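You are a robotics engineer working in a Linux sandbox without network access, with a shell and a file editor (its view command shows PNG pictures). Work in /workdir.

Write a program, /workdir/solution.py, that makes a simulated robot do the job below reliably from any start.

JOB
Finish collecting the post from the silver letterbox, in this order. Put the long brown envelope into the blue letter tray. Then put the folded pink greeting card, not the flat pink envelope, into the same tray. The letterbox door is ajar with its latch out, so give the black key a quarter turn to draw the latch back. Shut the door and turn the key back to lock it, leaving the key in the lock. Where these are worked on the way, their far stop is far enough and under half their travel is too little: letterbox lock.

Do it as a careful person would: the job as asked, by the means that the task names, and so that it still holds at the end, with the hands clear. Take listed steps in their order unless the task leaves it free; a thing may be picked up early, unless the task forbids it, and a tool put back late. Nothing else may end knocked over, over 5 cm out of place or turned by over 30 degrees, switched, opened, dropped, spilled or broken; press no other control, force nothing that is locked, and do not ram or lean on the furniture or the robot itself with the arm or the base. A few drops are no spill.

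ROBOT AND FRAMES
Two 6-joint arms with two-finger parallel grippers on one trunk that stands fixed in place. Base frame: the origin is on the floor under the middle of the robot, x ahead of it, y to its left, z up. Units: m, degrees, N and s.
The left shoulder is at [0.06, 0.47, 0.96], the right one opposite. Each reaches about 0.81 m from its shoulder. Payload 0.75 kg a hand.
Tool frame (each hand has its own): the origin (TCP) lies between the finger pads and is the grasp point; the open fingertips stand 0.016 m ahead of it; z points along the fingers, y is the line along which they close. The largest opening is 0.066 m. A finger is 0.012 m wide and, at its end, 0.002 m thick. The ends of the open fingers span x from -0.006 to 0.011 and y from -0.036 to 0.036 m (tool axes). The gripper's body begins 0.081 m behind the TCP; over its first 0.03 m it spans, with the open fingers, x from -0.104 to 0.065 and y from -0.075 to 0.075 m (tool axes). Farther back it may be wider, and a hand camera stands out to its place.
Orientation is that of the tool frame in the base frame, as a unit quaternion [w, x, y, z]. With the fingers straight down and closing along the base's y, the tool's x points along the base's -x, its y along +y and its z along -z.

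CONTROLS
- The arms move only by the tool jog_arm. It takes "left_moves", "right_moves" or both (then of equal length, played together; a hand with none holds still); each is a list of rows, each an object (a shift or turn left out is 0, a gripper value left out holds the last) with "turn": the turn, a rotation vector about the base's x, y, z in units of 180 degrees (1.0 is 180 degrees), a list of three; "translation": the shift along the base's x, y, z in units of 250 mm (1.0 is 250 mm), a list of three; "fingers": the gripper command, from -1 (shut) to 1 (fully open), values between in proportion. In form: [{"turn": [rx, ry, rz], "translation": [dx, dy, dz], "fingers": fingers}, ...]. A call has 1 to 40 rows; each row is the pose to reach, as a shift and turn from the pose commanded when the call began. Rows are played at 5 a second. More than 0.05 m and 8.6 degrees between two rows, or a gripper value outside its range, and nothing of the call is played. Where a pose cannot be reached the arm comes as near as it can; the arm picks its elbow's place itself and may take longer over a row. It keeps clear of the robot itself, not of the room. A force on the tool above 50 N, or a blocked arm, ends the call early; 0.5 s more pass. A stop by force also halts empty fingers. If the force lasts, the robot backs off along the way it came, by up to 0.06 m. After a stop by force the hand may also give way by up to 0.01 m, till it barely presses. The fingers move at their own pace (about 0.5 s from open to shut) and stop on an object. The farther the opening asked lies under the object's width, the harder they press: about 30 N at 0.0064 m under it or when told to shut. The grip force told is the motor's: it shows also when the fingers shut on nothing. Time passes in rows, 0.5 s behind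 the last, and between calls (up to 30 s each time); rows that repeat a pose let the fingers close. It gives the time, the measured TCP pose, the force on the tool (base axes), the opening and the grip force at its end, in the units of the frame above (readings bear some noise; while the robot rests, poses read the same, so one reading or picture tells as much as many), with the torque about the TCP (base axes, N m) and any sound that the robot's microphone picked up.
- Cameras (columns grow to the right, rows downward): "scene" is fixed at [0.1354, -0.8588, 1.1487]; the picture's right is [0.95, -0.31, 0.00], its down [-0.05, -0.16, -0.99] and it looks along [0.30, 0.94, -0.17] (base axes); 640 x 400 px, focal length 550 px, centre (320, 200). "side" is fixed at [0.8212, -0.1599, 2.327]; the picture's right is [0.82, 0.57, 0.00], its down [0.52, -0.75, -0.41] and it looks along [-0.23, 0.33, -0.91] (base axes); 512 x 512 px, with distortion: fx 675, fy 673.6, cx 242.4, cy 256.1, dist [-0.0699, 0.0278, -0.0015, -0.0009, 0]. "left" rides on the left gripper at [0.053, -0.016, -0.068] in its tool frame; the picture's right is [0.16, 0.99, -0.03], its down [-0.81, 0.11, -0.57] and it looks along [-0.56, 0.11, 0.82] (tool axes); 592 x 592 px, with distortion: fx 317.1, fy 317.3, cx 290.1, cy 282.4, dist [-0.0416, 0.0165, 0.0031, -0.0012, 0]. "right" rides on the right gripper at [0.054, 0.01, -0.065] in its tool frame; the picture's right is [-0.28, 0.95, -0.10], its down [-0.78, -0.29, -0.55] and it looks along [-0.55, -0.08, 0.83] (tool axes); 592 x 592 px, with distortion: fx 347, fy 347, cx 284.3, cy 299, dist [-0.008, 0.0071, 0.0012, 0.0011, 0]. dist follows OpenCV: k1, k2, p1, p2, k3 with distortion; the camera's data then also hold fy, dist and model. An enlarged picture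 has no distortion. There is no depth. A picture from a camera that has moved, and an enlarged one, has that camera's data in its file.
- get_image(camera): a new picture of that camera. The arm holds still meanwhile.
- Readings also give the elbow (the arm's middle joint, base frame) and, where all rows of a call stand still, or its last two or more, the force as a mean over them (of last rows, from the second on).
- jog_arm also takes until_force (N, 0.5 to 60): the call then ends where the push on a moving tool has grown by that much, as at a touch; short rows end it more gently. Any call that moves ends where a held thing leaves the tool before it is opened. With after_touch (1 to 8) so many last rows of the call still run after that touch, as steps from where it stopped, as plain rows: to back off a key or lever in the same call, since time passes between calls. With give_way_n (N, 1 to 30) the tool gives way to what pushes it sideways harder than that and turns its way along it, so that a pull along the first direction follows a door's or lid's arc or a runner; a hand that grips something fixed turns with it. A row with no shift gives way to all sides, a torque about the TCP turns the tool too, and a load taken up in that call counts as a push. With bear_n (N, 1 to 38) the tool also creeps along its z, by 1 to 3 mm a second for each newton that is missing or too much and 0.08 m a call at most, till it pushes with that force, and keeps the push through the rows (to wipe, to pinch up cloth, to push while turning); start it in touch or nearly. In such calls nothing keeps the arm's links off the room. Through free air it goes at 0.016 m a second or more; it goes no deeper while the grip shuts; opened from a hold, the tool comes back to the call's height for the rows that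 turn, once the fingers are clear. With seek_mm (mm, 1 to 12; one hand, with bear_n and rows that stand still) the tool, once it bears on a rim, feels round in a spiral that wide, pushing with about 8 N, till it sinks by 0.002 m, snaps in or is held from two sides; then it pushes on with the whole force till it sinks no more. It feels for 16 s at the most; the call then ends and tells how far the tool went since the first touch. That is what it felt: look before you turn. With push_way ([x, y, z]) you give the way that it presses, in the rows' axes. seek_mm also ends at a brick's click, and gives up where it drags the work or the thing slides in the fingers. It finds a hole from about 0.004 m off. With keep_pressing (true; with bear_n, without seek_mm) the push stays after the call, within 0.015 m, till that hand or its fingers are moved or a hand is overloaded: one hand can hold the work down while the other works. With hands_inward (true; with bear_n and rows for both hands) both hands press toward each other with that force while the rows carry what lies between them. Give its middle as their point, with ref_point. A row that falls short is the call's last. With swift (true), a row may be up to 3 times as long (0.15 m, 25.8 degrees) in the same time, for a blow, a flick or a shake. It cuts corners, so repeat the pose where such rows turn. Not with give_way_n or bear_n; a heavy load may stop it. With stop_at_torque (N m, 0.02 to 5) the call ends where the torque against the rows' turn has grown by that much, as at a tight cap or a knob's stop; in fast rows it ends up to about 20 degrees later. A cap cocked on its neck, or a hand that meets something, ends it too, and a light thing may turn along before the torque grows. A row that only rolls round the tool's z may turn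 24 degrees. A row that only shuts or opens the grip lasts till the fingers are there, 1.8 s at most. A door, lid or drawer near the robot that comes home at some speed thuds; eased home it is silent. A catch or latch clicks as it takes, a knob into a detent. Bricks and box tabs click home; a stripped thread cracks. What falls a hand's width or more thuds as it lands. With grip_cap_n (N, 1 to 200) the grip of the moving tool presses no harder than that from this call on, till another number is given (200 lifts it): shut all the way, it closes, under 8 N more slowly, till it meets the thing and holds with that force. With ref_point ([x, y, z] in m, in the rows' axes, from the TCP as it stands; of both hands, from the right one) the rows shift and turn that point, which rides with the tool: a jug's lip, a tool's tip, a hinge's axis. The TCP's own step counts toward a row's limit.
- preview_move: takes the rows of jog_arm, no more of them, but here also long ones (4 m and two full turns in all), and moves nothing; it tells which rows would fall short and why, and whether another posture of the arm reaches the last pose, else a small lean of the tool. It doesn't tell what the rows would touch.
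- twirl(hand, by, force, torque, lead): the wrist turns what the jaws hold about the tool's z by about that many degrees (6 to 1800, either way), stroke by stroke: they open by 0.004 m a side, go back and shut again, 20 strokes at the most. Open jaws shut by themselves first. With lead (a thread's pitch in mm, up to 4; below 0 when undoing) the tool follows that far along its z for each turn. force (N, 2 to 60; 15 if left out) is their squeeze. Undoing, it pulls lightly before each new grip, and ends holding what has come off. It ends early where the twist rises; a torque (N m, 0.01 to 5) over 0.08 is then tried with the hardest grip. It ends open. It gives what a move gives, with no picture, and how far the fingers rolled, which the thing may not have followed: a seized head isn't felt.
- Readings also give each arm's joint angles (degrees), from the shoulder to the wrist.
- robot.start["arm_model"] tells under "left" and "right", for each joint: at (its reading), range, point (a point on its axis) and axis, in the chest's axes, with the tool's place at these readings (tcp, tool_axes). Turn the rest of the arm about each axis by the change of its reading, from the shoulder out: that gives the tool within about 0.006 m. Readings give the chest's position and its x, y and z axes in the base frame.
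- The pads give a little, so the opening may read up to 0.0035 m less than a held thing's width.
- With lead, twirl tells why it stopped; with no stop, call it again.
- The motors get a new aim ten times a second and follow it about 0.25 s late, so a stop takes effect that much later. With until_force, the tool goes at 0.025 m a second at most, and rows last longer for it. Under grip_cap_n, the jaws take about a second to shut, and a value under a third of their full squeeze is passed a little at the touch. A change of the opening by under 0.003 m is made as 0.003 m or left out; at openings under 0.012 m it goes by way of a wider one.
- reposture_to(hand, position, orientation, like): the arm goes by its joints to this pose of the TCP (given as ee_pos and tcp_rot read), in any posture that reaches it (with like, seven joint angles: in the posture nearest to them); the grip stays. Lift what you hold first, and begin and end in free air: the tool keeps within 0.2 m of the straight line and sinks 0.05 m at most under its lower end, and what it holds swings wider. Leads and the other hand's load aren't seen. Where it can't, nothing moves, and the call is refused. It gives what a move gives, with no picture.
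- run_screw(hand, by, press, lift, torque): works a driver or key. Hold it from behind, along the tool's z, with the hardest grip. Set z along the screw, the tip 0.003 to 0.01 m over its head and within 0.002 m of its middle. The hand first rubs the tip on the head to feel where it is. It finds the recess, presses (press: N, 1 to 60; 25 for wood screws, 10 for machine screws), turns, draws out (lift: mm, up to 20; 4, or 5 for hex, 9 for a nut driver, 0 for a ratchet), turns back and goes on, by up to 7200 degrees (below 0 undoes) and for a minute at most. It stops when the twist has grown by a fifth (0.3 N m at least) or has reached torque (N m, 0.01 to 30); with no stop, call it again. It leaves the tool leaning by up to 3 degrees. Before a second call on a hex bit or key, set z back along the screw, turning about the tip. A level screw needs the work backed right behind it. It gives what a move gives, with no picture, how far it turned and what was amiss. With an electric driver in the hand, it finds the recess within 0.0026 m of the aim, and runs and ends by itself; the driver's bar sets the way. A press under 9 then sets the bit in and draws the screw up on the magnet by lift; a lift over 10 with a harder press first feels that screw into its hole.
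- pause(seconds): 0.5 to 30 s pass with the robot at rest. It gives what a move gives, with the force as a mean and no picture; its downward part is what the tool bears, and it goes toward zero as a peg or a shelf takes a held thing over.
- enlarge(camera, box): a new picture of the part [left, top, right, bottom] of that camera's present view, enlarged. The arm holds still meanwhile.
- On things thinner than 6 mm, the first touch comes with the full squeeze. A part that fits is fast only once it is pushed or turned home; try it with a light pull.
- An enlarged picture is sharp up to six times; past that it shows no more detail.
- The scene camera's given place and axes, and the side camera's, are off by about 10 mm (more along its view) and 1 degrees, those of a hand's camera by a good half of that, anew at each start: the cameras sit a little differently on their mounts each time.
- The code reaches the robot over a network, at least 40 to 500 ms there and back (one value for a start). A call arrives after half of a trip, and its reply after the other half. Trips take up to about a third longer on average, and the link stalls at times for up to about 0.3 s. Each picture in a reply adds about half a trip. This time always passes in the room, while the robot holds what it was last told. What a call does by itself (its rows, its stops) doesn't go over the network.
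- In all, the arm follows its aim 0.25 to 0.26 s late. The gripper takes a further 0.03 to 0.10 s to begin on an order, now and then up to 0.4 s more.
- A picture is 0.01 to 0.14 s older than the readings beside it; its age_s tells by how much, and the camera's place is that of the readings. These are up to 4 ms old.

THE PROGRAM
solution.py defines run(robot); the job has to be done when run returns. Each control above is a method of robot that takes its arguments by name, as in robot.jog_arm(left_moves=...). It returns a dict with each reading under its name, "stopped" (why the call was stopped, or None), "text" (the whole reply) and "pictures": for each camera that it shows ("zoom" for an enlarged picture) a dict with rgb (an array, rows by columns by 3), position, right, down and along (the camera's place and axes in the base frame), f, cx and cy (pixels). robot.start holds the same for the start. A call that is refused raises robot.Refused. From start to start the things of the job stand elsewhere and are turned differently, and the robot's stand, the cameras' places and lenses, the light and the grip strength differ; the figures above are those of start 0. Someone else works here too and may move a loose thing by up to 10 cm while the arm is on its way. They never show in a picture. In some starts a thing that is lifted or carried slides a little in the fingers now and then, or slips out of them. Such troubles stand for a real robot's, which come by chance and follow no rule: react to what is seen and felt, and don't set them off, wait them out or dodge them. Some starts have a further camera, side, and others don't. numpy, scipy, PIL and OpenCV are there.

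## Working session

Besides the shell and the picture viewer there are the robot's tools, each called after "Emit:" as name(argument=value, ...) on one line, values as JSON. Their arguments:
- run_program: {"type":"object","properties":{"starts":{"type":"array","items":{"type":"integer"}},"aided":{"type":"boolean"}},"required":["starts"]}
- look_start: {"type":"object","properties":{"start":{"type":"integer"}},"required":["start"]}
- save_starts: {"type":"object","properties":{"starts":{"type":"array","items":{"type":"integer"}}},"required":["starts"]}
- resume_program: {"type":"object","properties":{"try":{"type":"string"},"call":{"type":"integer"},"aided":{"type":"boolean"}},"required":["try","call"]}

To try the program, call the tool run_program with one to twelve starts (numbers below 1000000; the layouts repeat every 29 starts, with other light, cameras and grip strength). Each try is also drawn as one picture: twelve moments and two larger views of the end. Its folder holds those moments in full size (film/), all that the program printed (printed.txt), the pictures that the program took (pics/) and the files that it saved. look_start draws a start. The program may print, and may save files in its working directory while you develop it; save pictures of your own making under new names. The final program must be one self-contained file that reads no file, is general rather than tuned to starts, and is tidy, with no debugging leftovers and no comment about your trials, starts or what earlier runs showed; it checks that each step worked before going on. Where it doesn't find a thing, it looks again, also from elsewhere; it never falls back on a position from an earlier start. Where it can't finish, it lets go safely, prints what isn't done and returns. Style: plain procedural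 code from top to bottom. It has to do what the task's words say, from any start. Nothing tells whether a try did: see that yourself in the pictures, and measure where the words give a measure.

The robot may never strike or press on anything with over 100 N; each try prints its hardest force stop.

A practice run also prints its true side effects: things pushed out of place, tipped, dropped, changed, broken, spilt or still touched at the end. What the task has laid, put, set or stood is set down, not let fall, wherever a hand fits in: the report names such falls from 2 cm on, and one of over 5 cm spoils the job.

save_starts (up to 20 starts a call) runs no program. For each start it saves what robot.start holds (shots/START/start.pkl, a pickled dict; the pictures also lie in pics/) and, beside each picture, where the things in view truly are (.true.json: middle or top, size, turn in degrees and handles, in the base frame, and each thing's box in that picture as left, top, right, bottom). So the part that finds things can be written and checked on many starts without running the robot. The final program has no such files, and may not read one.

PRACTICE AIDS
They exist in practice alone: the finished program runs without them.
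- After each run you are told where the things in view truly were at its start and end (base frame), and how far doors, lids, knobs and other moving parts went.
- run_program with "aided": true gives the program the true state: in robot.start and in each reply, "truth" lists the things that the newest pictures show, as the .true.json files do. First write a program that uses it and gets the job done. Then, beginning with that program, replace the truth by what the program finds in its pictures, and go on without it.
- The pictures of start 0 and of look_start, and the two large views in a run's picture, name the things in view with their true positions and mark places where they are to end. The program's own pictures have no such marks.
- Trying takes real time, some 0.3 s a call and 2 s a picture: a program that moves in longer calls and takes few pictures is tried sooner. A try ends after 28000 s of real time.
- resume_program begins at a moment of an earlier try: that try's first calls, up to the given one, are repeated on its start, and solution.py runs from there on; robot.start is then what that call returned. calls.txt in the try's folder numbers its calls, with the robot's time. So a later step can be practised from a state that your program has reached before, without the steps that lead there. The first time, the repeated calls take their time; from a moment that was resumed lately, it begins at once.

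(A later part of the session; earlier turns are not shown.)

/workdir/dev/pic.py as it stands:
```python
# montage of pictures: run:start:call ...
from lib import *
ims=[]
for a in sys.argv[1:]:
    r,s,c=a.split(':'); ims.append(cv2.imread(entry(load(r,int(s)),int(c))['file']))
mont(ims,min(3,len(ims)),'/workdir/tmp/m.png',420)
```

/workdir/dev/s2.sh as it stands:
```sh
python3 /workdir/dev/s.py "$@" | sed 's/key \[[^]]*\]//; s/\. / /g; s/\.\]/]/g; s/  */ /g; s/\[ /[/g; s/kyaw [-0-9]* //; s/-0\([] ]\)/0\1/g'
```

```bash
cd /workdir && python3 dev/pic.py 056:5016:75 056:5016:82 056:5016:72 056:5016:87 && sh dev/s2.sh 056 5016 72 82; cat src/p5_plan.py
```

```text
73 w66.0 L 0.0 D 25.0 pad [0 0 0] bow [0 0 0] yaw -45 up [0 0] hyaw 11 2
74 w66.0 L 0.0 D 25.0 pad [0 0 -50] bow [0 0 0] yaw -45 up [0 0] hyaw 11 2
76 w35.1 L 0.0 D 25.0 pad [0 -1 -51] bow [0 0 0] yaw -45 up [0 0] hyaw 11 2
77 w35.1 L 0.0 D 23.7 pad [49 9 -48] bow [4 0 0] yaw -45 up [0 0] hyaw 11 2
78 w21.9 L 0.0 D 22.2 pad [49 9 -44] bow [4 1 0] yaw -46 up [0 0] hyaw 11 2
79 w24.9 L 0.0 D 22.2 pad [49 9 -45] bow [4 1 0] yaw -46 up [0 0] hyaw 11 2
80 w24.9 L 0.0 D 22.2 pad [11 0 -45] bow [4 1 0] yaw -46 up [0 0] hyaw 11 2
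81 w65.7 L 0.0 D 22.2 pad [11 0 -45] bow [4 1 0] yaw -46 up [0 0] hyaw 11 2


# ---------------------------------------------------------------- planning

# Balls (x, y, z, radius) that cover the wrist and the gripper's body, in the tool frame.
GRIPPER_BALLS = np.array(
    [(0, 0, -0.2, 0.036), (0, 0, -0.16, 0.034), (0, 0, -0.118, 0.038), (-0.083, 0, -0.103, 0.032),
     (0.05, 0, -0.074, 0.022), (-0.004, 0.036, -0.06, 0.024), (-0.004, -0.036, -0.06, 0.024)]
    + [(x, y, -0.09, 0.016) for x in (-0.021, 0.021) for y in (-0.063, 0.063)])
FOREARM_BALLS = np.array([(0, 0, z, 0.032) for z in np.linspace(0, 0.25, 6)])
FINGER_BALLS = np.array([(0.002, y, z, radius) for y in (-0.024, 0.024) for z, radius in ((0.011, 0.006), (-0.02, 0.014))])
TIP_BALL = (0, 0, 0, 0.035)
JOINT_COMFORT = np.array([15, 12, 28, 25, 18, 20])
RELAY_COST, PUSH_COST, IMPOSSIBLE = 3.0, 1.5, 100.0
SLIDE = 0.035  # a bent sheet slides on about this far as it is let go
KEY_DEPTH = 0.01  # the middle of the pinched bow lies this far ahead of the TCP
KEY_READY = 0.04  # from this far back the hand has its last look at the key
KEY_PLAY = 17  # the key turns this far before the lock follows

# The key's twist, how far beside its middle it is pinched and, once felt, how far it pries the fingers.
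key = {"twist": 0, "aside": 0.0}


def block(pose, low, high):
    return pose @ shift(*np.add(low, high) / 2), np.subtract(high, low) / 2


def obstacles(hand, door=None, without=()):
    """Blocks that the arm has to keep clear of, but for the things named."""
    size = scene["scale"]
    blocks = {"robot": [block(np.eye(4), (-0.24, -0.6, 0.775), (0.18, 0.6, 0.833)),
                        block(np.eye(4), (-0.26, -0.07, 0.8), (-0.12, 0.07, 1.6)),
                        block(shift(*SHOULDER[hand]), (-0.075, -0.075, -0.13), (0.075, 0.075, 0.03)),
                        block(shift(*SHOULDER[OTHER[hand]]), (-0.15, -0.1, -0.13), (0.3, 0.1, 0.55))],
              "desk": [block(shift(z=scene["desk"]), (-2, -2, -1), (2, 2, 0))]}
    if "box" in scene:
        blocks["box"] = [block(scene["box"], -size * BOX_HALF, size * BOX_HALF),
                         block(scene["door"] if door is None else door, *size * DOOR_EXTENT)]
        blocks["wall"] = [block(scene["box"], (0.25, -2, -1), (1, 2, 2))]
    for name in SHAPES.keys() & scene.keys():
        parts = parts_of(name) if name == "tray" else [np.vstack(parts_of(name))]
        blocks[name] = [block(scene[name], part.min(axis=0), part.max(axis=0)) for part in parts]
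    return [each for name, group in blocks.items() if name not in without for each in group]


def gaps(poses, balls, blocks):
    """For each pose, the least distance between the balls that it carries and the blocks."""
    points = balls[:, :3] @ np.swapaxes(poses[..., :3, :3], -1, -2) + poses[..., None, :3, 3]
    least = np.full(poses.shape[:-2], 1.0)
    for pose, half in blocks:
        beyond = np.abs(apply(inverse(pose), points)) - half
        distance = np.linalg.norm(np.maximum(beyond, 0), axis=-1) + np.minimum(beyond.max(axis=-1), 0)
        least = np.minimum(least, (distance - balls[:, 3]).min(axis=-1))
    return least


def arm_gaps(hand, joints, blocks):
    _, forearm, tool = link_poses(hand, joints)
    return np.minimum(gaps(forearm, FOREARM_BALLS, blocks), gaps(tool, GRIPPER_BALLS, blocks))


def strain(margin, comfortable):
    """A cost that is nil for a comfortable margin and rises steeply once none is left."""
    lack = np.maximum(0, 1 - margin / comfortable)
    return lack**2 + IMPOSSIBLE * lack * (lack > 1)


def rate(hand, poses, blocks, extra=0.0):
    """Costs and joint angles for sequences of tool poses; lack of room in or around the arm costs."""
    joints = np.array([joints_for(hand, poses, bend) for bend in (1, -1)])
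    readings = joints - arms[hand]["offset"]
    margins = np.minimum(readings - JOINT_LOW, JOINT_HIGH - readings).min(axis=2)
    jumps = np.abs(np.diff(joints, axis=2)).max(axis=(2, 3), initial=0)
    costs = extra + strain(margins, JOINT_COMFORT).sum(axis=2) + strain(110 - jumps, 60)
    costs += strain(np.abs(joints[..., 4]).min(axis=2) - 8, 22)
    able = joints[costs < IMPOSSIBLE]
    back_of_desk = [block(scene["box"], (0.03, -1, -1), (1, 1, 0.07))]
    room = arm_gaps(hand, able, blocks).min(axis=1)
    costs[costs < IMPOSSIBLE] += (3 * strain(room, 0.05) + 6 * strain(room, 0.018)
                                  + np.clip(0.5 - arm_gaps(hand, able, back_of_desk).min(axis=1) / 0.12, 0, 1))
    return costs.min(axis=0), joints[costs.argmin(axis=0), range(len(poses))]


def route(hand, goal, load, without):
    """The shortest way to a posture that stays high and clear; load is balls in the hand."""
    start, routes, detours = arms[hand]["joints"], [], []
    for part, shoulder, elbow in itertools.product((0, 0.3), (0, -12, -25, -40, -60), (0, -20, -45, 20)):
        vias = np.array([[1 - part, part], [part, 1 - part]]) @ [start, goal] + [0, shoulder, elbow, 0, 0, 0]
        routes.append([start, *np.clip(vias, JOINT_LOW, JOINT_HIGH), goal])
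        detours.append(np.hypot(shoulder, elbow) * (1 - part) / 150)
    routes = np.array(routes)
    joints = np.concatenate([np.linspace(routes[:, i], routes[:, i + 1], 15, axis=1) for i in range(3)], axis=1)
    tools, costs = tool_pose(hand, joints), np.array(detours)
    balls = np.array([TIP_BALL, *load])
    low_air = [block(shift(z=scene["desk"]), (-2, -2, -1), (2, 2, 0.2))]
    for blocks, weight in ((obstacles(hand, without=without), 10), (low_air, 0.3)):
        gap = np.minimum(arm_gaps(hand, joints, blocks), gaps(tools, balls, blocks))
        lack = np.maximum(0, 1 - gap / 0.08) ** 2
        costs += weight * (lack.max(axis=1) + lack.mean(axis=1))
    return routes[costs.argmin(), 1:]


def travel(robot, hand, goal, load=(), without=(), opening=None):
    """Go to a posture, planning anew if the arm halts on the way. Returns whether it arrived."""
    for _ in range(3):
        if follow(robot, hand, route(hand, goal, load, without), 0.02 if len(load) else 0.035, opening):
            return True
        if arms[hand]["slipped"]:
            break
    return False


def viewpoint(view, points, posture, load=(), without=(), eye=None):
    """A posture near the given one from which a hand, screened as in its view, sees the points."""
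    hand = view["camera"]
    blocks = obstacles(hand, without=without)
    free = cv2.distanceTransform(np.pad(np.uint8(~view["screened"]), 1), cv2.DIST_L2, 3)
    best, chance = posture, np.random.default_rng(0)
    for spread in (30, 30, 20, 10, 5):
        joints = np.clip([best, *chance.normal(best, spread, (800, 6))], JOINT_LOW + 5, JOINT_HIGH - 5)
        tools = tool_pose(hand, joints)
        back = view["tool"] @ inverse(tools)
        pixels = project(view, points @ np.swapaxes(back[:, :3, :3], 1, 2) + back[:, None, :3, 3])
        room = np.minimum(arm_gaps(hand, joints, blocks), gaps(tools, np.array([TIP_BALL, *load]), blocks))
        costs = np.linalg.norm(joints - posture, axis=1) / 200 - 3 * np.minimum(sample(free, pixels) / 35, 1).mean(axis=1)
        costs += strain(room - 0.02, 0.04) + strain(np.sign(posture[4]) * joints[:, 4] - 12, 15)
        if eye is not None:
            costs += np.linalg.norm((tools @ mounts[hand])[:, :3, 3] - eye, axis=1) ** 2 / 0.02
        best = joints[costs.argmin()]
    return best


def pinch(yaw, pitch, roll):
    """Tool pose that has the pads at the origin."""
    return pointing(yaw, pitch, roll) @ shift(*-PADS)


def sheet_size(name):
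    sizes = {"envelope": (ENVELOPE_LENGTH, ENVELOPE_WIDTH), "card": (CARD_HEIGHT, CARD_WIDTH),
             "fallen card": (CARD_WIDTH, CARD_HEIGHT)}
    return scene["scale"] * np.array(sizes[name])


# A grip consists of the tool poses, in the thing's frame, for looking, getting ready, pinching and
# lifting; the held edge in the tool frame (x runs along the sheet, z is up once it lies); and a cost.

def edge_grips(name):
    """Ways to take the envelope by an end that juts out, or the fallen card by its raised edge."""
    length, width = sheet_size(name)
    if name == "envelope":
        edges, tilts = turn(Z, [-90, 90]) @ shift(-length / 2), [4]
    else:
        edges, tilts = [shift(-length / 2) @ turn(Y, -2 * CARD_SPREAD) @ shift(length) @ turn(Z, 180)], [4, 20, 35]
    for edge, tilt, yaw, roll in itertools.product(edges, tilts, range(-120, 121, 15), (-90, 90)):
        hold = edge @ shift(0.014, (0.016 - width / 2) * np.clip(yaw / 75, -1, 1)) @ turn(Z, yaw)
        grasp = hold @ pinch(0, tilt, roll)
        poses = [hold @ pinch(0, 32, roll) @ shift(z=-0.1), grasp @ shift(z=-0.045), grasp,
                 shift(z=0.07) @ grasp @ shift(z=-0.02)]
        yield poses, inverse(hold @ pinch(0, 0, roll)) @ edge, (yaw / 90) ** 2 + (tilt / 25) ** 2


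def card_grips():
    """Ways to take the card by the free upper corner of one leaf."""
    length, width = sheet_size("card")
    fold = shift(-width * np.cos(np.radians(CARD_SPREAD)) / 2, 0, length)
    for side, lean, tilt, roll in itertools.product((-1, 1), (-25, 0, 25, 50), (0, -15, 15), (-90, 90)):
        upper, lower = (fold @ turn(Z, leaf * CARD_SPREAD) @ shift(width / 2) @ turn(Z, 90 * side) @ turn(Y, 90)
                        for leaf in (side, -side))
        hold = upper @ shift(0.018, side * (0.021 - width / 2)) @ turn(Z, side * lean)
        grasp = hold @ pinch(0, tilt, roll)
        poses = [shift(z=0.03) @ grasp @ shift(z=-0.11), grasp @ shift(z=-0.055), grasp, shift(z=0.1) @ grasp]
        yield poses, inverse(hold @ pinch(0, 0, roll)) @ lower, (lean / 90) ** 2 + 0.4 * (lean < 0) + abs(tilt) / 15


def grips_for(name):
    """The poses, held edges and costs of all grips on a thing, as three arrays."""
    grips = card_grips() if name == "card" else edge_grips(name)
    return [np.array(column) for column in zip(*grips)]


def load_balls(name, sheet):
    """Balls that cover a held thing, in the tool frame."""
    length, width = sheet_size(name)
    points = [(x * length, y * width, 0) for x in (0, 0.5, 1) for y in (-0.5, 0.5)]
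    return np.c_[apply(sheet, points), np.full(len(points), 0.01)]


def rate_grips(hand, name, poses, extra):
    blocks = obstacles(hand, without=(name,))
    room = gaps(poses[:, 2], FINGER_BALLS, blocks)
    return rate(hand, poses, blocks, extra + strain(room, 0.01))


def plan_laying(hand, name, grip):
    """The best way to lay a held thing in the tray, far edge first."""
    length, width = sheet_size(name)
    sheet = grips_for(name)[1][grip]
    x, y, yaw, bend, back = np.transpose(list(itertools.product(
        np.linspace(-0.06, 0.06, 5), (-0.03, 0, 0.03), range(0, 360, 15), (0, 0.5, 1), (0, 0.1))))
    places = shift(x, y, 0.004) @ turn(Z, yaw)
    reach = np.abs(places[:, :2, 3]) + np.abs(places[:, :2, :2]) @ [length / 2, width / 2]
    room = (scene["scale"] * np.array([TRAY_LENGTH, TRAY_WIDTH]) / 2 - reach).min(axis=1) - 0.01
    places, bend, back, room = (each[room > 0] for each in (places, bend, back, room))
    far = scene["tray"] @ places @ shift(length / 2)
    off_centre = np.linalg.norm((places @ shift(SLIDE))[:, :2, 3], axis=1)
    hanging = shift(-back, 0, 0.12) @ turn(Y, 40 + 200 * back) @ shift(-length)
    lying = shift((0.1 * bend - 0.94) * length, 0, 0.012 + (0.19 + 0.1 * bend) * length) @ turn(Y, 36 + 34 * bend)
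    if name == "fallen card":  # it doesn't bend between its fold and its edge
        lying = turn(Y, 34 + 24 * bend) @ shift(-length)
    poses = np.stack([far @ hanging, far @ turn(Y, 40) @ shift(-length), far @ lying], axis=1) @ inverse(sheet)
    around = obstacles(hand, without=(name, "tray", "desk"))
    descent = np.linspace(poses[:, 0], poses[:, 1], 4, axis=1)
    extra = 2 * strain(room, 0.04) + (off_centre / 0.11) ** 2 + (bend - 0.4) ** 2 + 3 * back
    extra += strain(gaps(descent, load_balls(name, sheet), around).min(axis=1), 0.04)
    blocks = obstacles(hand, without=(name,))
    extra += 15 * strain(gaps(poses[:, 2], FINGER_BALLS, blocks) + 0.015, 0.04)
    costs, joints = rate(hand, poses, blocks, extra)
    best = costs.argmin()
    rest = apply(far[best], [-length, 0, 0.025]) - (far @ lying)[best, :3, 3]
    return {"cost": costs[best], "poses": poses[best], "joints": joints[best], "rest": rest * (name == "envelope")}


def relay_places(name):
    """Where a thing can be set down again: the envelope on the letterbox, the card on the desk."""
    if name == "envelope":
        x, y, yaw = np.transpose(list(itertools.product((-0.03, -0.015), (-0.05, 0, 0.05), range(-60, 61, 15))))
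        return scene["box"] @ shift(x, y, scene["scale"] * BOX_HALF[2]) @ turn(Z, yaw)
    x, y, yaw = np.transpose(list(itertools.product(
        (-0.37, -0.31, -0.25), np.linspace(-0.25, 0.25, 9), range(0, 360, 30))))
    places = scene["box"] @ shift(*scene["scale"] * np.array([x, y, 0 * x - BOX_HALF[2]])) @ turn(Z, yaw)
    balls = np.array([(0, 0, height, 0.09) for height in (0.03, 0.1)])
    return places[gaps(places, balls, obstacles("left", without=(name, "desk"))) > 0]


def plan_relay(hand, name, grip):
    """The best way to set a held thing down where the other hand can take it on to the tray."""
    poses, _, costs = grips_for(name)
    places = relay_places(name)
    setting, joints = rate_grips(hand, name, places[:, None] @ poses[grip], 3 * costs[grip])
    near = np.argsort(setting)[:60]
    taking, _ = rate_grips(OTHER[hand], name, (places[near, None, None] @ poses).reshape(-1, 4, 4, 4),
                           np.tile(costs, len(near)))
    totals = setting[near, None] + taking.reshape(len(near), -1)
    total, onward = cheapest(totals.min(axis=0), lambda grip: plan_laying(OTHER[hand], name, grip)["cost"])
    best = near[totals[:, onward].argmin()]
    return {"cost": RELAY_COST + total, "place": places[best], "joints": joints[best]}


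def cheapest(costs, further_cost, most=20):
    """The least sum of a known cost and a further one that is slow to find, with its index."""
    best = (np.inf, 0)
    for index in np.argsort(costs)[:most]:
        if costs[index] > min(best[0] - 0.3, IMPOSSIBLE):
            break
        best = min(best, (costs[index] + further_cost(index), index))
    return best


def plan_picking(name):
    """The hand and grip that best take a thing and can then bring it to the tray."""
    poses, _, extra = grips_for(name)
    plans = []
    for plan_next, most in ((plan_laying, 12), (plan_relay, 2)):
        for hand in HANDS:
            costs, joints = rate_grips(hand, name, scene[name] @ poses, extra)
            total, grip = cheapest(costs, lambda grip: plan_next(hand, name, grip)["cost"], most)
            plans.append({"cost": total, "hand": hand, "grip": grip, "joints": joints[grip]})
        best = min(plans, key=lambda plan: plan["cost"])
        if best["cost"] < RELAY_COST + 1:
            break
    return best


def swung(door, degrees):
    """The door's pose after it has been swung towards shut."""
    hinge = scene["scale"] * DOOR_HINGE
    return door @ shift(*hinge) @ turn(Z, degrees) @ shift(*-hinge)


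def key_pose(door, twist, lean, back=0.0, lag=0.0):
    """Tool pose on the key's bow, which lags behind the hand's twist while it pries the fingers open.

    lean is along the bow and across it, each with the bow level and upright.
    """
    along, across = (np.interp(twist - lag, (0, 90), ends) for ends in lean)
    bow = door @ shift(*scene["scale"] * KEY_BOW) @ turn(X, twist - lag)
    return bow @ pointing(along, across, lag - 90) @ shift(key["aside"], 0, -KEY_DEPTH - back)


def best_of_hands(poses, blocks_for, extra):
    """The hand that best follows one of several sequences of poses, with the index of that one."""
    plans = []
    for hand in HANDS:
        costs, joints = rate(hand, np.array(poses), blocks_for(hand), np.array(extra))
        plans.append({"cost": costs.min(), "hand": hand, "index": costs.argmin(), "joints": joints[costs.argmin()]})
    return min(plans, key=lambda plan: plan["cost"])


def plan_stroke(door, swing, twist, goal):
    """The best way to take the key as it stands, swing the door by it and turn it to or towards a goal."""
    options, poses, extra, stiff = [], [], [], 1 + key.get("pry", 0) / 40
    for along, pivot, across, short in itertools.product(
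            (0, -6, 6, -12, 12, -20, 20), (0, -10, 10), ((0, 0), (3, 0), (3, 3), (3, -3), (6, 6)), (0, 20, 45, 60, 75)):
        lean, reach = ((along, along + pivot), across), goal - np.sign(goal - twist) * short
        if not short or abs(reach - twist) > KEY_PLAY + key.get("pry", 0) + 20:
            options.append({"lean": lean, "reach": reach})
            ready = key_pose(door, twist, lean, KEY_READY)
            poses.append([shift(z=0.05) @ ready, ready]
                         + [key_pose(swung(door, swing), each, lean) for each in np.linspace(twist, reach, 5)])
            extra.append(np.sum(np.square([stiff * along / 20, pivot / 7, across[0] / 3, across[1] / 4, stiff * short / 33])))
    plan = best_of_hands(poses, lambda hand: obstacles(hand, swung(door, swing)), extra)
    return dict(plan, swing=swing, **options[plan["index"]])


def plan_push(door, swing):
    """The best way to swing the door by pushing it with the fingertips."""
    angles = np.array(list(itertools.product((-30, 0, 30), (10, 25, 40, 55), (-90, 0, 90, 180))))
    grips = shift(*scene["scale"] * PUSH_SPOT) @ pinch(*angles.T)
    poses = [[door @ shift(-0.05, 0, 0.03) @ grip, door @ shift(-0.03) @ grip, swung(door, swing) @ grip] for grip in grips]
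    plan = best_of_hands(poses, lambda hand: obstacles(hand, swung(door, swing)), np.sum(angles[:, :2] ** 2, axis=1) / 2000)
    return dict(plan, swing=swing, grip=grips[plan["index"]])
```

View /workdir/tmp/m.png

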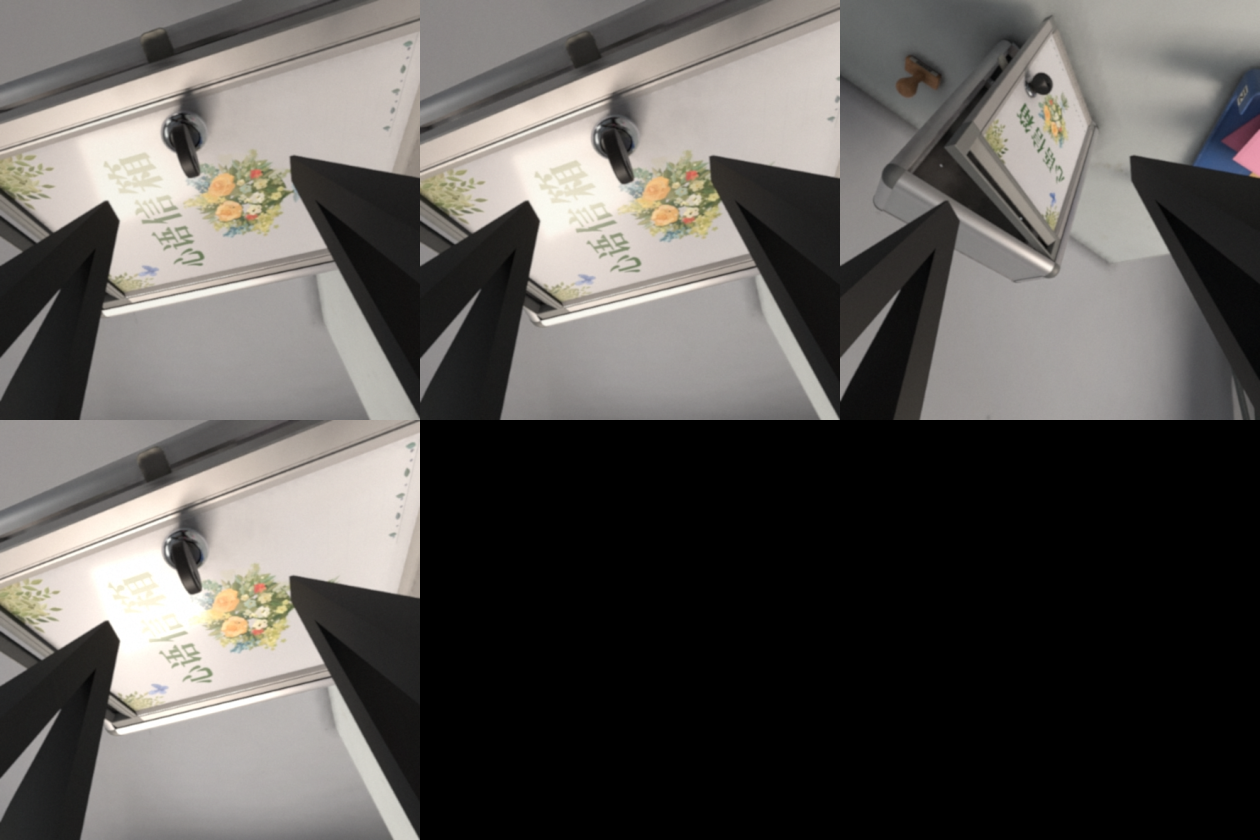

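```bash
cd /workdir && python3 dev/r.py 056 5016 p | cut -c1-2500; cat dev/a44.py; cat dev/a43.py; cat src/p3_see.py
```

```text
#5016 |5 mount 0.96|10 mount 0.92|12 group 'e' 'ri' 0.99 'e' 'le' 0.98 'e' 'si' 0.95 'e' 'sc' 0.88 chi1 chi3 chi3 chi3 group 'c' 'sc' 0.98 'c' 'ri' 0.97 'c' 'ri' 0.93 'c' 'le' 0.91 'c' 'si' 0.85 'c' 'ri' 0.56 chi3 chi5 chi3 chi2 chi2 group 't' 'sc' 0.99 't' 'si' 0.97 't' 'le' 0.92 't' 'ri' 0.91 't' 'le' 0.83 't' 'le' 0.74 chi2 chi6 chi5 chi6 survey 1.073 0.746 pick env right 66 22.7|14 env 0.99 0.99 -9 0 1 -1 0 0 chi7|16 env 0.85 0.59 -2 -8 0 0 0 -1 chi3|21 shows 9368 lay 365.9|31 group 'e' 'si' 0.99 'e' 'sc' 0.95 'e' 'ri' 0.92 chi1 chi5 chi5 pick env left 9 5.1|34 env 0.99 0.99 -2 2 -7 0 0 -1 chi2|36 env 0.99 0.7 -4 0 -1 -1 0 -1 chi1|43 shows 1906 lay 3.8|46 tray 0.85 0.23 0 1 2 0 0 -1 chi0|47 sink 0|51 tray 0.99 0.99 6 -5 7 0 0 0 chi8 in tray 0.23 1.0 pick card left 4 2.2|53 card 0.91 0.91 -6 0 11 0 1 0 chi4|55 card 0.94 0.71 -7 -1 6 0 3 0 chi4|61 shows 1976 lay 0.4|64 tray 0.92 0.28 -11 -9 12 0 0 -1 chi2|65 sink 7|69 tray 1.0 1.0 6 0 3 0 0 0 chi4 in tray 0.12 1.0
from a43 import *
ims=[]
for a in sys.argv[1:]:
    i=a[:-1]; h={'l':'left','r':'right'}[a[-1]]; run=[d for d in sorted(glob.glob(f'/workdir/runs/0*_start{i}')) if os.path.exists(d+'/notes.txt') and 'mount' in open(d+'/notes.txt').read()][-1].split('/')[-1][:3]
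    V,old=views(run,i); calibrate_mount(V[h]); v=V[h][0]; place_view(v)
    im=cv2.cvtColor(np.uint8(np.clip((np.mean([brightness(v) for v in V[h]],axis=0)-3)*95,0,255)),cv2.COLOR_GRAY2BGR); print([x['opening'] for x in V[h]])
    draw(im,v,v['tool'],finger_parts(v['opening']),(0,0,255)); ims.append(im[130:])
mont(ims,2,'tmp/m.png',560,sys.argv[1:])
# mount calibration over logged starts
from lib import *
import os,re
from multiprocessing import Pool
def views(run,i):
    d=f'/workdir/runs/{run}_start{i}'; L=load(run,int(i)); V={}
    for h in HANDS:
        E=[e for e in L if e['kind']=='get_image' and e['args']['camera']==h][:2]
        restore(E[0]); take_readings(L[0]['reply'])
        V[h]=[make_view(dict(L[0]['pictures'][h],rgb=cv2.imread(f'{d}/pics/000_{h}.png')[...,::-1]),h)]+[view_of(e) for e in E]
    return V,[e for e in L if 'mounts' in e][-1]['mounts']
def one(a):
    V,old=views(*a); o=[]
    for h in HANDS:
        Q=[]; sys.modules['lib'].note=lambda *x:Q.append(x[1:])
        t=time.time(); calibrate_mount(V[h]); v=V[h][0]; given=inverse(tool_pose(h,v['read']))@v['given']
        o.append((a[1]+h[0],Q[0],six(given,mounts[h]),np.linalg.norm(six(old[h],mounts[h])[:3]),time.time()-t))
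    return o
if __name__=='__main__':
    R={}
    for d in sorted(glob.glob('/workdir/runs/0*_start*')):
        run,i=re.findall(r'(\d+)_start(\d+)',d)[0]
        if int(run)>=19 and os.path.exists(d+'/log.pkl') and 'mount' in open(d+'/notes.txt').read(): R[i]=run,i
    O=sum(Pool(2).map(one,list(R.values())),[])
    print(len(O),'t',np.mean([o[4] for o in O]),'sd',np.std([o[2] for o in O],axis=0),'max',np.abs([o[2] for o in O]).max(axis=0))
    print(' '.join('%s:%.2f'%(o[0],o[1][0]) for o in sorted(O,key=lambda o:o[1][0])[:12]))
    for o in O:
        if o[3]>0.7: print(o[:4])

# ---------------------------------------------------------------- what is believed
# One vector holds all unknowns, with a covariance; every good sighting improves it.

JOINT_DOUBT = (0.7, 0.7, 0.7, 2.2, 1.8, 2.4)  # offsets of an arm's joints
CAMERA_DOUBT = (0.01, 0.01, 0.015, 0.014, 0.014, 0.014)  # error of a fixed camera's pose
PLACE_DOUBT = (0.1, 0.1, 0.002, 30)  # a thing's x, y, nominal height over the desk, and heading
DOUBTS = {"room": (0.06, 0.06), "left": JOINT_DOUBT, "right": JOINT_DOUBT,
          "scene": CAMERA_DOUBT, "side": CAMERA_DOUBT, **dict.fromkeys([*SHAPES, "door"], PLACE_DOUBT)}
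SLOT = {name: slice(end - len(DOUBTS[name]), end)
        for name, end in zip(DOUBTS, itertools.accumulate(map(len, DOUBTS.values())))}

belief = {"covariance": np.diag(np.concatenate(list(DOUBTS.values())) ** 2)}
belief["mean"] = np.pad([1.03, 0.71], (0, len(belief["covariance"]) - 2))  # scale and desk height first
scene = {}  # the scale, the desk's height and the poses of the things, as they are believed to be
mounts = {}  # each hand camera's pose in its tool frame
casts = {}  # the colour in which each camera shows white


def place_of(name, values):
    scale, desk = values[SLOT["room"]]
    x, y, level, yaw = values[SLOT[name]]
    return shift(x, y, desk + scale * level) @ turn(Z, yaw)


def believe(values):
    belief["mean"] = values
    scene["scale"], scene["desk"] = values[SLOT["room"]]
    scene.update({name: place_of(name, values) for name in scene if name in SLOT})
    for hand in HANDS:
        set_offset(hand, values[SLOT[hand]])


def suppose(name, pose):
    """Forget where a thing was: it is now somewhere near pose."""
    slot, values, covariance = SLOT[name], belief["mean"].copy(), belief["covariance"]
    values[slot] = *pose[:2, 3], LEVELS.get(name, 0), heading(pose[:, 0])
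    covariance[slot, :] = covariance[:, slot] = 0
    covariance[slot, slot] = np.diag(PLACE_DOUBT) ** 2
    scene[name] = pose
    believe(values)


def learn(sighting):
    """Improve the belief by a sighting. Returns False, and keeps it, if the two disagree."""
    view, name, match = sighting["view"], sighting["name"], sighting["match"]
    distance = np.linalg.norm(sighting["pose"][:3, 3] - view["pose"][:3, 3])
    blur = np.hypot(0.3, 0.001 * view["lens"][0, 0] / distance)
    weights = 1 / np.hypot(5.5 * blur, 3 * edge_misses(view, sighting["pose"], match) ** 2)
    root = np.linalg.cholesky(belief["covariance"])
    wobble = np.repeat([0.002, 0.006], 3) * (1 if view["camera"] in HANDS else 0.2)

    def misses(steps):
        values = belief["mean"] + root @ steps[6:]
        moved = dict(view, pose=camera_pose(view, values) @ nudge(steps[:6] * wobble))
        resize = np.diag([values[0] / scene["scale"]] * 3 + [1])
        return np.r_[steps, weights * edge_misses(moved, place_of(name, values) @ resize, match)]

    fit = least_squares(misses, np.zeros(len(root) + 6), method="lm", max_nfev=600)
    note("chi%.0f" % (2 * fit.cost))
    if 2 * fit.cost > 35:
        return False
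    belief["covariance"] = root @ inverse(fit.jac.T @ fit.jac)[6:, 6:] @ root.T
    believe(belief["mean"] + root @ fit.x[6:])
    return True


# ---------------------------------------------------------------- pictures

def make_view(picture, camera):
    """An undistorted picture with its camera's data."""
    rgb = np.ascontiguousarray(picture["rgb"], np.uint8)
    lens = np.array([[picture["f"], 0, picture["cx"]],
                     [0, picture.get("fy", picture["f"]), picture["cy"]], [0, 0, 1]])
    bend = np.array(picture.get("dist", np.zeros(5)), float)
    maps = cv2.initUndistortRectifyMap(lens, bend, None, lens, rgb.shape[1::-1], cv2.CV_32FC1)
    given = shift(*picture["position"])
    axes = np.transpose([picture["right"], picture["down"], picture["along"]])
    given[:3, :3] = Rotation.from_matrix(axes).as_matrix()
    view = {"camera": camera, "lens": lens, "given": given,
            "rgb": cv2.remap(rgb, *maps, cv2.INTER_LINEAR, borderMode=cv2.BORDER_REPLICATE),
            "border": cv2.remap(np.ones(rgb.shape[:2], np.uint8), *maps, cv2.INTER_NEAREST) == 0}
    view["smooth"] = cv2.GaussianBlur(view["rgb"].astype(np.float32), (0, 0), 0.9)
    if camera in HANDS:
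        view.update(read=arms[camera]["read"], opening=arms[camera]["opening"])
        mounts.setdefault(camera, inverse(tool_pose(camera, view["read"])) @ given)
    place_view(view)
    return view


def camera_pose(view, values):
    camera = view["camera"]
    if camera in HANDS:
        return tool_pose(camera, view["read"] + values[SLOT[camera]]) @ mounts[camera]
    return view["given"] @ nudge(values[SLOT[camera]])


def place_view(view):
    """Put a view where its camera is believed to have been; blank out the robot's fingers and stand."""
    view["pose"] = camera_pose(view, belief["mean"])
    view["screened"] = view["border"].copy()
    if view["camera"] in HANDS:
        view["tool"] = view["pose"] @ inverse(mounts[view["camera"]])
        view["screened"] |= grow(silhouette(view, view["tool"], finger_parts(view["opening"], whole=True)), 4)
    view["blind"] = view["screened"] | silhouette(view, np.eye(4), [STAND_TOP, *ARM_FEET])


def take_view(robot, camera):
    return make_view(robot.get_image(camera=camera)["pictures"][camera], camera)


def project(view, points):
    seen = (points - view["pose"][:3, 3]) @ view["pose"][:3, :3]
    lens = view["lens"]
    return seen[..., :2] / np.maximum(seen[..., 2:], 0.004) * lens[[0, 1], [0, 1]] + lens[:2, 2]


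def rays(view, pixels):
    pixels = np.atleast_2d(pixels)
    return np.c_[pixels, np.ones(len(pixels))] @ inverse(view["lens"]).T @ view["pose"][:3, :3].T


def sample(image, pixels, outside=0.0):
    """Image values at a two-dimensional array of pixel positions."""
    return cv2.remap(image.astype(np.float32, copy=False), np.clip(pixels, -9, 9999).astype(np.float32),
                     None, cv2.INTER_LINEAR, borderValue=outside)


def brightness(view):
    return np.log(view["smooth"].max(axis=2) + 15)


def grow(mask, pixels):
    disc = cv2.getStructuringElement(cv2.MORPH_ELLIPSE, (2 * pixels + 1,) * 2)
    return cv2.dilate(mask.astype(np.uint8), disc) > 0


def blurred(image, weight, size):
    return cv2.GaussianBlur(image * weight, (0, 0), size) / (cv2.GaussianBlur(weight, (0, 0), size) + 1e-3)


def silhouette(view, pose, parts):
    mask = np.zeros(view["rgb"].shape[:2], np.uint8)
    for part in parts:
        ahead = apply(inverse(view["pose"]) @ pose, part)[:, 2] > -0.02
        if ahead.any():
            pixels = np.clip(project(view, apply(pose, part[ahead])), -20000, 20000)
            cv2.fillPoly(mask, [cv2.convexHull(np.round(pixels).astype(np.int32))], 1)
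    return mask > 0


def outline(view, pose, parts, spacing):
    """Points of a shape that lie on its outline in the view, with the outward normals there."""
    points, normals, hulls = [], [], []
    for part in parts:
        pixels = project(view, apply(pose, part))
        hull = cv2.convexHull(pixels.astype(np.float32), returnPoints=False).ravel()
        after = np.roll(hull, -1)
        edges = pixels[after] - pixels[hull]
        lengths = np.hypot(*edges.T) + 1e-9
        outward = edges[:, ::-1] * [1, -1] / lengths[:, None]
        hulls.append((outward, (outward * pixels[hull]).sum(axis=1)))
        counts = np.clip(lengths / spacing, 1, 150).astype(int)
        edge = np.repeat(range(len(hull)), counts)
        along = np.concatenate([(np.arange(count) + 0.5) / count for count in counts])[:, None]
        points.append(part[hull[edge]] * (1 - along) + part[after[edge]] * along)
        normals.append(outward[edge])
    points, normals = np.vstack(points), np.vstack(normals)
    beside = project(view, apply(pose, points)) + normals
    free = np.all([(beside @ outward.T > limits).any(axis=1) for outward, limits in hulls], axis=0)
    return points[free], normals[free]


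def edge_misses(view, pose, match):
    """Pixels by which matched points miss their edges."""
    points, pixels, normals = match
    return ((project(view, apply(pose, points)) - pixels) * normals).sum(axis=1)


def soften(misses, knee=1.0):
    """Residuals whose squares grow only slowly for outliers."""
    return np.sign(misses) * knee * np.sqrt(np.log1p((misses / knee) ** 2))


def fit_pose(view, match, pose, knee, noise, prior=None, steps=5):
    """Pose that best explains a match, for a thing that stands about upright.

    prior, if given, is the expected place and how far off its coordinates may be.
    """
    points, pixels, normals = match
    for _ in range(steps):
        placed = apply(pose, points)
        misses = edge_misses(view, pose, match)
        moved = project(view, placed + 1e-5 * np.eye(3)[:, None])
        slopes = (((moved - pixels) * normals).sum(axis=2) - misses).T / 1e-5
        weights = 1 / np.sqrt(1 + (misses / knee) ** 2) / noise
        rows = [np.c_[slopes, np.cross(placed - pose[:3, 3], slopes), misses] * weights[:, None],
                np.eye(6, 7) / np.array([[0.1], [0.1], [0.1], [0.5], [0.5], [0.5]]),
                np.array([[0, 0, 0, 0, 1, 0, pose[0, 2]], [0, 0, 0, -1, 0, 0, pose[1, 2]]]) / 0.04]
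        if prior:
            rows.append(np.c_[np.eye(3, 6), pose[:3, 3] - prior[0]] / np.reshape(prior[1], (-1, 1)))
        rows = np.vstack(rows)
        change = -np.linalg.lstsq(rows[:, :6], rows[:, 6], rcond=None)[0]
        pose = shift(*pose[:3, 3]) @ nudge(change) @ shift(*-pose[:3, 3]) @ pose
    return pose


def calibrate_mount(views):
    """Find a hand camera's true place from the outline of its open fingers."""
    view = dict(views[0], pose=np.eye(4))
    given = inverse(tool_pose(view["camera"], view["read"])) @ view["given"]
    light = np.mean([brightness(each) for each in views], axis=0)
    tips = finger_parts(view["opening"])
    spread = np.array([0.005, 0.005, 0.008, 0.008, 0.008, 0.008])

    def fingers_at(error):
        return inverse(given @ nudge(error * spread))

    def refine(error):
        for reach in (40, 24, 12, 6, 3, 1.5):
            points, normals = outline(view, fingers_at(error), tips, spacing=5)
            pixels = project(view, apply(fingers_at(error), points))
            useful = (points[:, 2] > -0.015) & (sample(view["border"], pixels[None], 1.0)[0] == 0)
            points, normals, across = points[useful], normals[useful], normals[useful, None]
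            line = pixels[useful, None] + np.arange(-reach, reach + 0.1, 0.25)[:, None] * across
            rise = sample(light, line + across) - sample(light, line - across)
            match = points, line[range(len(line)), rise.argmax(axis=1)], normals
            weight = np.clip(rise.max(axis=1) / 0.4, 0, 1)
            error = least_squares(lambda e: np.r_[
                weight * soften(edge_misses(view, fingers_at(e), match), reach / 3), 0.7 * e], error).x
        return weight.mean(), error

    seeds = itertools.product((-1, 1), (-1, 1), (-2, 0, 2))
    quality, error = max((refine(np.r_[seed, 0, 0, 0.0]) for seed in seeds), key=lambda fit: fit[0])
    mounts[view["camera"]] = given @ nudge(error * spread)
    note("mount", round(quality, 2))


# ---------------------------------------------------------------- the door

def print_template():
    rows = [[PRINT_SHADES.index(cell) for cell in row[1:-1]] for row in DOOR_PRINT.strip().split("\n")]
    return cv2.resize(np.float32(rows) / 12.5, None, fx=2, fy=2, interpolation=cv2.INTER_CUBIC)


def print_points(cells):
    """Door-frame points of template pixels (column, row)."""
    across, down = np.moveaxis((cells + 0.5) * PRINT_CELL / 2, -1, 0)
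    return scene["scale"] * np.stack([0 * across, PRINT_LEFT - across, PRINT_TOP - down], axis=-1)


def flatten_door(view, door, size, margin):
    """The door's ink as seen from straight ahead, and where it can be seen."""
    width, height = size[1] + 2 * margin, size[0] + 2 * margin
    cells = np.stack(np.meshgrid(np.arange(3 * width), np.arange(3 * height)), axis=-1)
    pixels = project(view, apply(door, print_points((cells - 1) / 3 - margin)))
    key = scene["scale"] * box_corners((-0.027, -0.013, -0.012), (0, 0.013, 0.012))
    hidden = view["blind"] | silhouette(view, door, [key])
    blue = cv2.resize(sample(view["rgb"][..., 2], pixels), (width, height), interpolation=cv2.INTER_AREA)
    seen = cv2.resize(sample(hidden, pixels, 1.0), (width, height), interpolation=cv2.INTER_AREA) == 0
    white = cv2.morphologyEx(cv2.blur(blue, (3, 3)) * seen, cv2.MORPH_DILATE, np.ones((37, 37)))
    white = blurred(white, np.float32(seen), 8)
    return np.float32(np.clip(1 - blue / (white + 1), 0, 1) * seen), seen


def detail(image, weight, size):
    """An image's detail of about that size, with its contrast evened out against glare."""
    band = blurred(image, weight, size) - blurred(image, weight, 3 if size <= 1 else 8)
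    return band * weight / np.sqrt(blurred(band**2, weight, 7) + 0.015**2)


def match_door(view, door, margin):
    """Match the door's print near a guessed pose. Returns the match and its correlation."""
    template = print_template()
    ink, seen = flatten_door(view, door, template.shape, margin)
    blur = 2.0 if margin > 20 else 1.0
    wanted, found = detail(template, np.ones_like(template), 0.8 * blur), detail(ink, np.float32(seen), blur)
    corner = cv2.minMaxLoc(cv2.matchTemplate(found, wanted, cv2.TM_CCORR))[3]
    warp = np.float32([[1, 0, corner[0]], [0, 1, corner[1]], [0, 0, 1]])
    try:
        if margin > 20:
            quality, warp[:2] = cv2.findTransformECC(wanted, found, warp[:2].copy(), cv2.MOTION_AFFINE,
                                                     (3, 40, 1e-4), np.uint8(seen), 1)
        else:
            quality, warp = cv2.findTransformECC(wanted, found, warp, cv2.MOTION_HOMOGRAPHY,
                                                 (3, 60, 1e-5), np.uint8(seen), 1)
    except cv2.error:
        return None, 0.0
    cells = 6.0 * np.argwhere(cv2.blur(template, (5, 5))[::6, ::6] > 0.12)[:, ::-1]
    moved = cv2.perspectiveTransform(cells[None], warp)
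    visible = sample(seen, moved)[0] > 0.9
    if visible.sum() < 25:
        return None, 0.0
    pixels = project(view, apply(door, print_points(moved[0, visible] - margin)))
    points = print_points(cells[visible])
    return (points.repeat(2, axis=0), pixels.repeat(2, axis=0), np.tile(np.eye(2), (len(points), 1))), quality


def find_door(view, door):
    """The door's pose, its match and the quality of that match, starting from a guess."""
    for margin in (40, 22, 22, 4, 4):
        match, quality = match_door(view, door, margin)
        if match is None:
            break
        door = fit_pose(view, match, door, knee=50.0, noise=6.0 if margin > 20 else 1.5)
    return door, match, quality
```

```bash
cd /workdir && python3 dev/a44.py 5016r 5016l && cat dev/lib.py && cat dev/s2.sh dev/s.py && cat src/p2_shapes.py | cut -c1-150 | grep -v '^|'
```

```text
mount 0.92
[0.066, 0.066, 0.066]
mount 0.96
[0.066, 0.066, 0.066]
import glob,pickle,sys,time
sys.path.insert(0,'/workdir/dev')
from mont import mont
from tab import truth
for _f in sorted(glob.glob('/workdir/src/p*.py')): exec(compile(open(_f).read(),_f,'exec'))
np.set_printoptions(precision=1,suppress=True,linewidth=200)
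def start(i): return pickle.load(open(f'/workdir/shots/{i}/start.pkl','rb'))
def true_door(T):
    s=T['in tray']['size'][1]/0.3305; D=T['letterbox door']
    yaw=heading(np.array(D['pivot'])-D['handles'][0])-heading(DOOR_HINGE-KEY_BOW)
    return shift(*D['handles'][0])@turn(Z,yaw)@shift(*(-KEY_BOW*s))
def six(a,b):
    d=inverse(a)@b; return np.r_[d[:3,3]*1000,Rotation.from_matrix(d[:3,:3]).as_rotvec(degrees=True)]
def true_world(i):
    T=truth(i%29); s=T['in tray']['size'][1]/0.3305; W={}
    door=true_door(T); byaw=heading(door[:3,0])+25
    e=T['brown envelope']; W['envelope']=shift(*e['centre'])@turn(Z,byaw+wrap(e['yaw']+90-byaw,180))
    desk=T['in tray']['centre'][2]-T['in tray']['size'][2]/2
    t=T['in tray']; W['tray']=shift(*t['centre'][:2],desk)@turn(Z,t['yaw']-90)
    c=T['greeting card']; W['card']=shift(*c['centre'][:2],desk)@turn(Z,c['yaw'])@shift(-0.0036*s,-0.0139*s)@turn(Z,15.5)
    W['door']=door
    return W,s,desk
def survey_views(i,run='014'):
    S=pickle.load(open(f'/workdir/runs/{run}_start{i}/survey.pkl','rb')); V=[]
    for h in HANDS: mounts[h]=np.eye(4)
    take_readings(S['start'])
    for h in HANDS: V.append(make_view(S['start']['pictures'][h],h))
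    for c,p,a in S['views']:
        for h in HANDS: arms[h].update(a[h])
        V.append(make_view(p,c))
    return V
def draw(im,v,pose,parts,col):
    for c in cv2.findContours(silhouette(v,pose,parts).astype(np.uint8),cv2.RETR_LIST,1)[0]: cv2.polylines(im,[c],True,col)
def bgr(v): return np.ascontiguousarray(v['rgb'][...,::-1])
def set_true(i):
    W,s,desk=true_world(i); scene.update(W,scale=s,desk=desk)
    scene['box']=W['door']@shift(*DOOR_HINGE*s)@turn(Z,25)@shift(*-BOX_HINGE*s); return s
def note(*a): print(*a)
def load(run,i):
    d=f'/workdir/runs/{run}_start{i}'; L=pickle.load(open(d+'/log.pkl','rb'))
    F=[f for f in sorted(glob.glob(d+'/pics/*.png')) if '/000_' not in f]
    for e,f in zip([e for e in L if e['kind'] in('get_image','enlarge')],F): e['file']=f
    if 'casts' not in L[0]:
        for c in L[0]['pictures']:
            G=sorted(glob.glob(d+f'/pics/*_{c}.png'))[:3 if c in HANDS else 2]
            calibrate_colours([{'camera':c,'smooth':cv2.GaussianBlur(np.float32(cv2.imread(g)[...,::-1]),(0,0),0.9)} for g in G])
    else: casts.update([e for e in L if 'casts' in e][-1]['casts'])
    T={}
    for e in L:
        T=dict(T,**e.get('truth',{})); e['all']=T
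    return L
def entry(L,c): return [e for e in L if e['call']==c and e['kind']!='note'][0]
def restore(e):
    scene.clear(); scene.update(e['scene']); mounts.clear(); mounts.update(e['mounts'])
    for h in HANDS: arms[h].update(e['arms'][h])
    belief.update({k:v.copy() for k,v in e['belief'].items()})
    if len(belief['mean'])==42:
        ix=list(range(38))+list(range(34,42)); belief['mean']=belief['mean'][ix]; belief['covariance']=belief['covariance'][np.ix_(ix,ix)]+np.diag([0]*38+[1]*4+[0]*4)
def view_of(e):
    restore(e); (c,p),=e['pictures'].items()
    return make_view(dict(p,rgb=cv2.imread(e['file'])[...,::-1]),e['args']['camera'])
def state(): return ''
python3 /workdir/dev/s.py "$@" | sed 's/key \[[^]]*\]//; s/\. / /g; s/\.\]/]/g; s/  */ /g; s/\[ /[/g; s/kyaw [-0-9]* //; s/-0\([] ]\)/0\1/g'
# stroke detail: python3 dev/s.py run start from to
from lib import *
L=load(sys.argv[1],int(sys.argv[2])); a,b=map(int,sys.argv[3:5]); p0=None
np.set_printoptions(precision=0)
for c in range(a,b+1):
    e=entry(L,c)
    if e['kind']!='jog_arm': continue
    h=list(e['args'])[0].split('_')[0]; restore(e); take_readings(e['reply']); T=e['all']; K=T['letterbox lock']; D=T['letterbox door']
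    pad=apply(arms[h]['pose'],PADS); bow=np.array(D['handles'][0])
    if p0 is None: p0=pad,bow; R=turn(Z,heading(K['axis']))[:3,:3]
    print(c,'w%.1f'%(arms[h]['opening']*1000),'L',K['now'],'D',D['now'],'pad',(pad-p0[0])@R*1000,'bow',(bow-p0[1])@R*1000,'yaw %.0f'%(heading(K['axis'])+D['now']),'up',np.degrees(-np.array(D['axis'])@R)[:2],'key',(np.array(k['centre'])-K['pivot'])@turn(Z,heading(K['axis']))[:3,:3]*1000 if (k:=e['truth'].get('black key')) else '',k and 'kyaw %.0f hyaw %.0f'%(wrap(k['yaw']-heading(K['axis']),180),heading(arms[h]['pose'][:,2])-heading(K['axis'])),k and k['tilt'])

# ---------------------------------------------------------------- shapes
# Sizes are nominal; the cameras measure the factor scene["scale"] that they are multiplied by.

STAND_TOP = np.array(list(itertools.product(np.linspace(-0.25, 0.2, 16), np.linspace(-0.62, 0.62, 40), [0.82])))
ARM_FEET = [place + apply(shift(z=z), radius * turn(Z, range(0, 360, 30))[:, :3, 0])
            for place in SHOULDER.values() for z, radius in ((-0.11, 0.09), (-0.05, 0.075), (0.02, 0.06))]
BOX_HALF = np.array([0.048, 0.103, 0.14])  # x runs into the box, y towards the hinge
BOX_HINGE = np.array([-0.0428, 0.0823, -0.003])  # from the box's middle, level with the lock
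BOX_UNDER_ENVELOPE, AJAR = np.array([-0.0095, -0.028, -0.14]), 25  # first guesses for the search
ENVELOPE_LENGTH, ENVELOPE_WIDTH = 0.22, 0.115
TRAY_LENGTH, TRAY_WIDTH, TRAY_HEIGHT = 0.3255, 0.2395, 0.06
CARD_HEIGHT, CARD_WIDTH, CARD_SPREAD = 0.1415, 0.1015, 15.5

# The door's frame has its origin where the lock's axis meets the panel; x runs into the box.
DOOR_HINGE = np.array([0.002, 0.1388, 0.0])
DOOR_EXTENT = np.array([[-0.006, -0.031, -0.121], [0.008, 0.141, 0.127]])
KEY_BOW, BOW_RADIUS, BOW_THICKNESS = np.array([-0.015, 0.0, 0.0]), 0.0112, 0.005
PUSH_SPOT = np.array([-0.004, 0.0, 0.04])

# The picture on the door, by how much blue light its inks take: leaves, lettering and a bouquet.
PRINT_CELL, PRINT_LEFT, PRINT_TOP, PRINT_SHADES = 0.003, 0.126, 0.0945, " .:-=+*#%@"
DOOR_PRINT = """
"""


def box_corners(low, high):
    return np.array(list(itertools.product(*zip(low, high))))


def wall(start, end, height):
    return np.array([[*start, 0], [*end, 0], [*end, height], [*start, height]])


def tray_parts():
    """Floor and walls; the side towards +x is low between two corner stubs."""
    x, y = TRAY_LENGTH / 2, TRAY_WIDTH / 2
    rim = [(x, y - 0.025), (x, y), (-x, y), (-x, -y), (x, -y), (x, 0.025 - y)]
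    walls = [wall(a, b, TRAY_HEIGHT) for a, b in zip(rim, rim[1:])]
    return walls + [box_corners((-x, -y, 0), (x, y, 0.007))]


def card_parts():
    """Two leaves standing on their lower edges; they open towards +x."""
    x, y = CARD_WIDTH * turn(Z, CARD_SPREAD)[:2, 0]
    return [wall((-x / 2, 0), (x / 2, side * y), CARD_HEIGHT) for side in (-1, 1)]


def rectangle(x, y):
    return np.array([(-1, -1, 0), (1, -1, 0), (1, 1, 0), (-1, 1, 0)]) * [x, y, 0] / 2


def fallen_card_parts():
    """One leaf lying flat and the other rising over it; they open towards +x."""
    leaf = rectangle(CARD_WIDTH, CARD_HEIGHT)
    return [leaf, apply(shift(-CARD_WIDTH / 2) @ turn(Y, -2 * CARD_SPREAD) @ shift(CARD_WIDTH / 2), leaf)]


def finger_parts(opening, whole=False):
    """The fingers' tips, or the whole fingers, in the tool frame."""
    points = [(-2.6, 0, 16), (7.3, 0, 16), (-2.6, 1.5, 16), (7.3, 1.5, 16),
              (-14.7, 3.2, -20), (12, 3.2, -20), (-12, 16.6, -20), (14.8, 16.6, -20)]
    if whole:
        points += [(-32, 4, -70), (-32, 36, -70), (22, 4, -55), (22, 34, -50)]
    points = np.array(points) / 1000 + [0, opening / 2, 0]
    return [points, points * [1, -1, 1]]


# Each shape is a list of convex parts, given by their corners.
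SHAPES = {"envelope": [rectangle(ENVELOPE_WIDTH, ENVELOPE_LENGTH)], "tray": tray_parts(),
          "card": card_parts(), "fallen card": fallen_card_parts()}
LEVELS = {"envelope": 2 * BOX_HALF[2], "door": BOX_HALF[2] + BOX_HINGE[2]}  # the others stand on the desk
```

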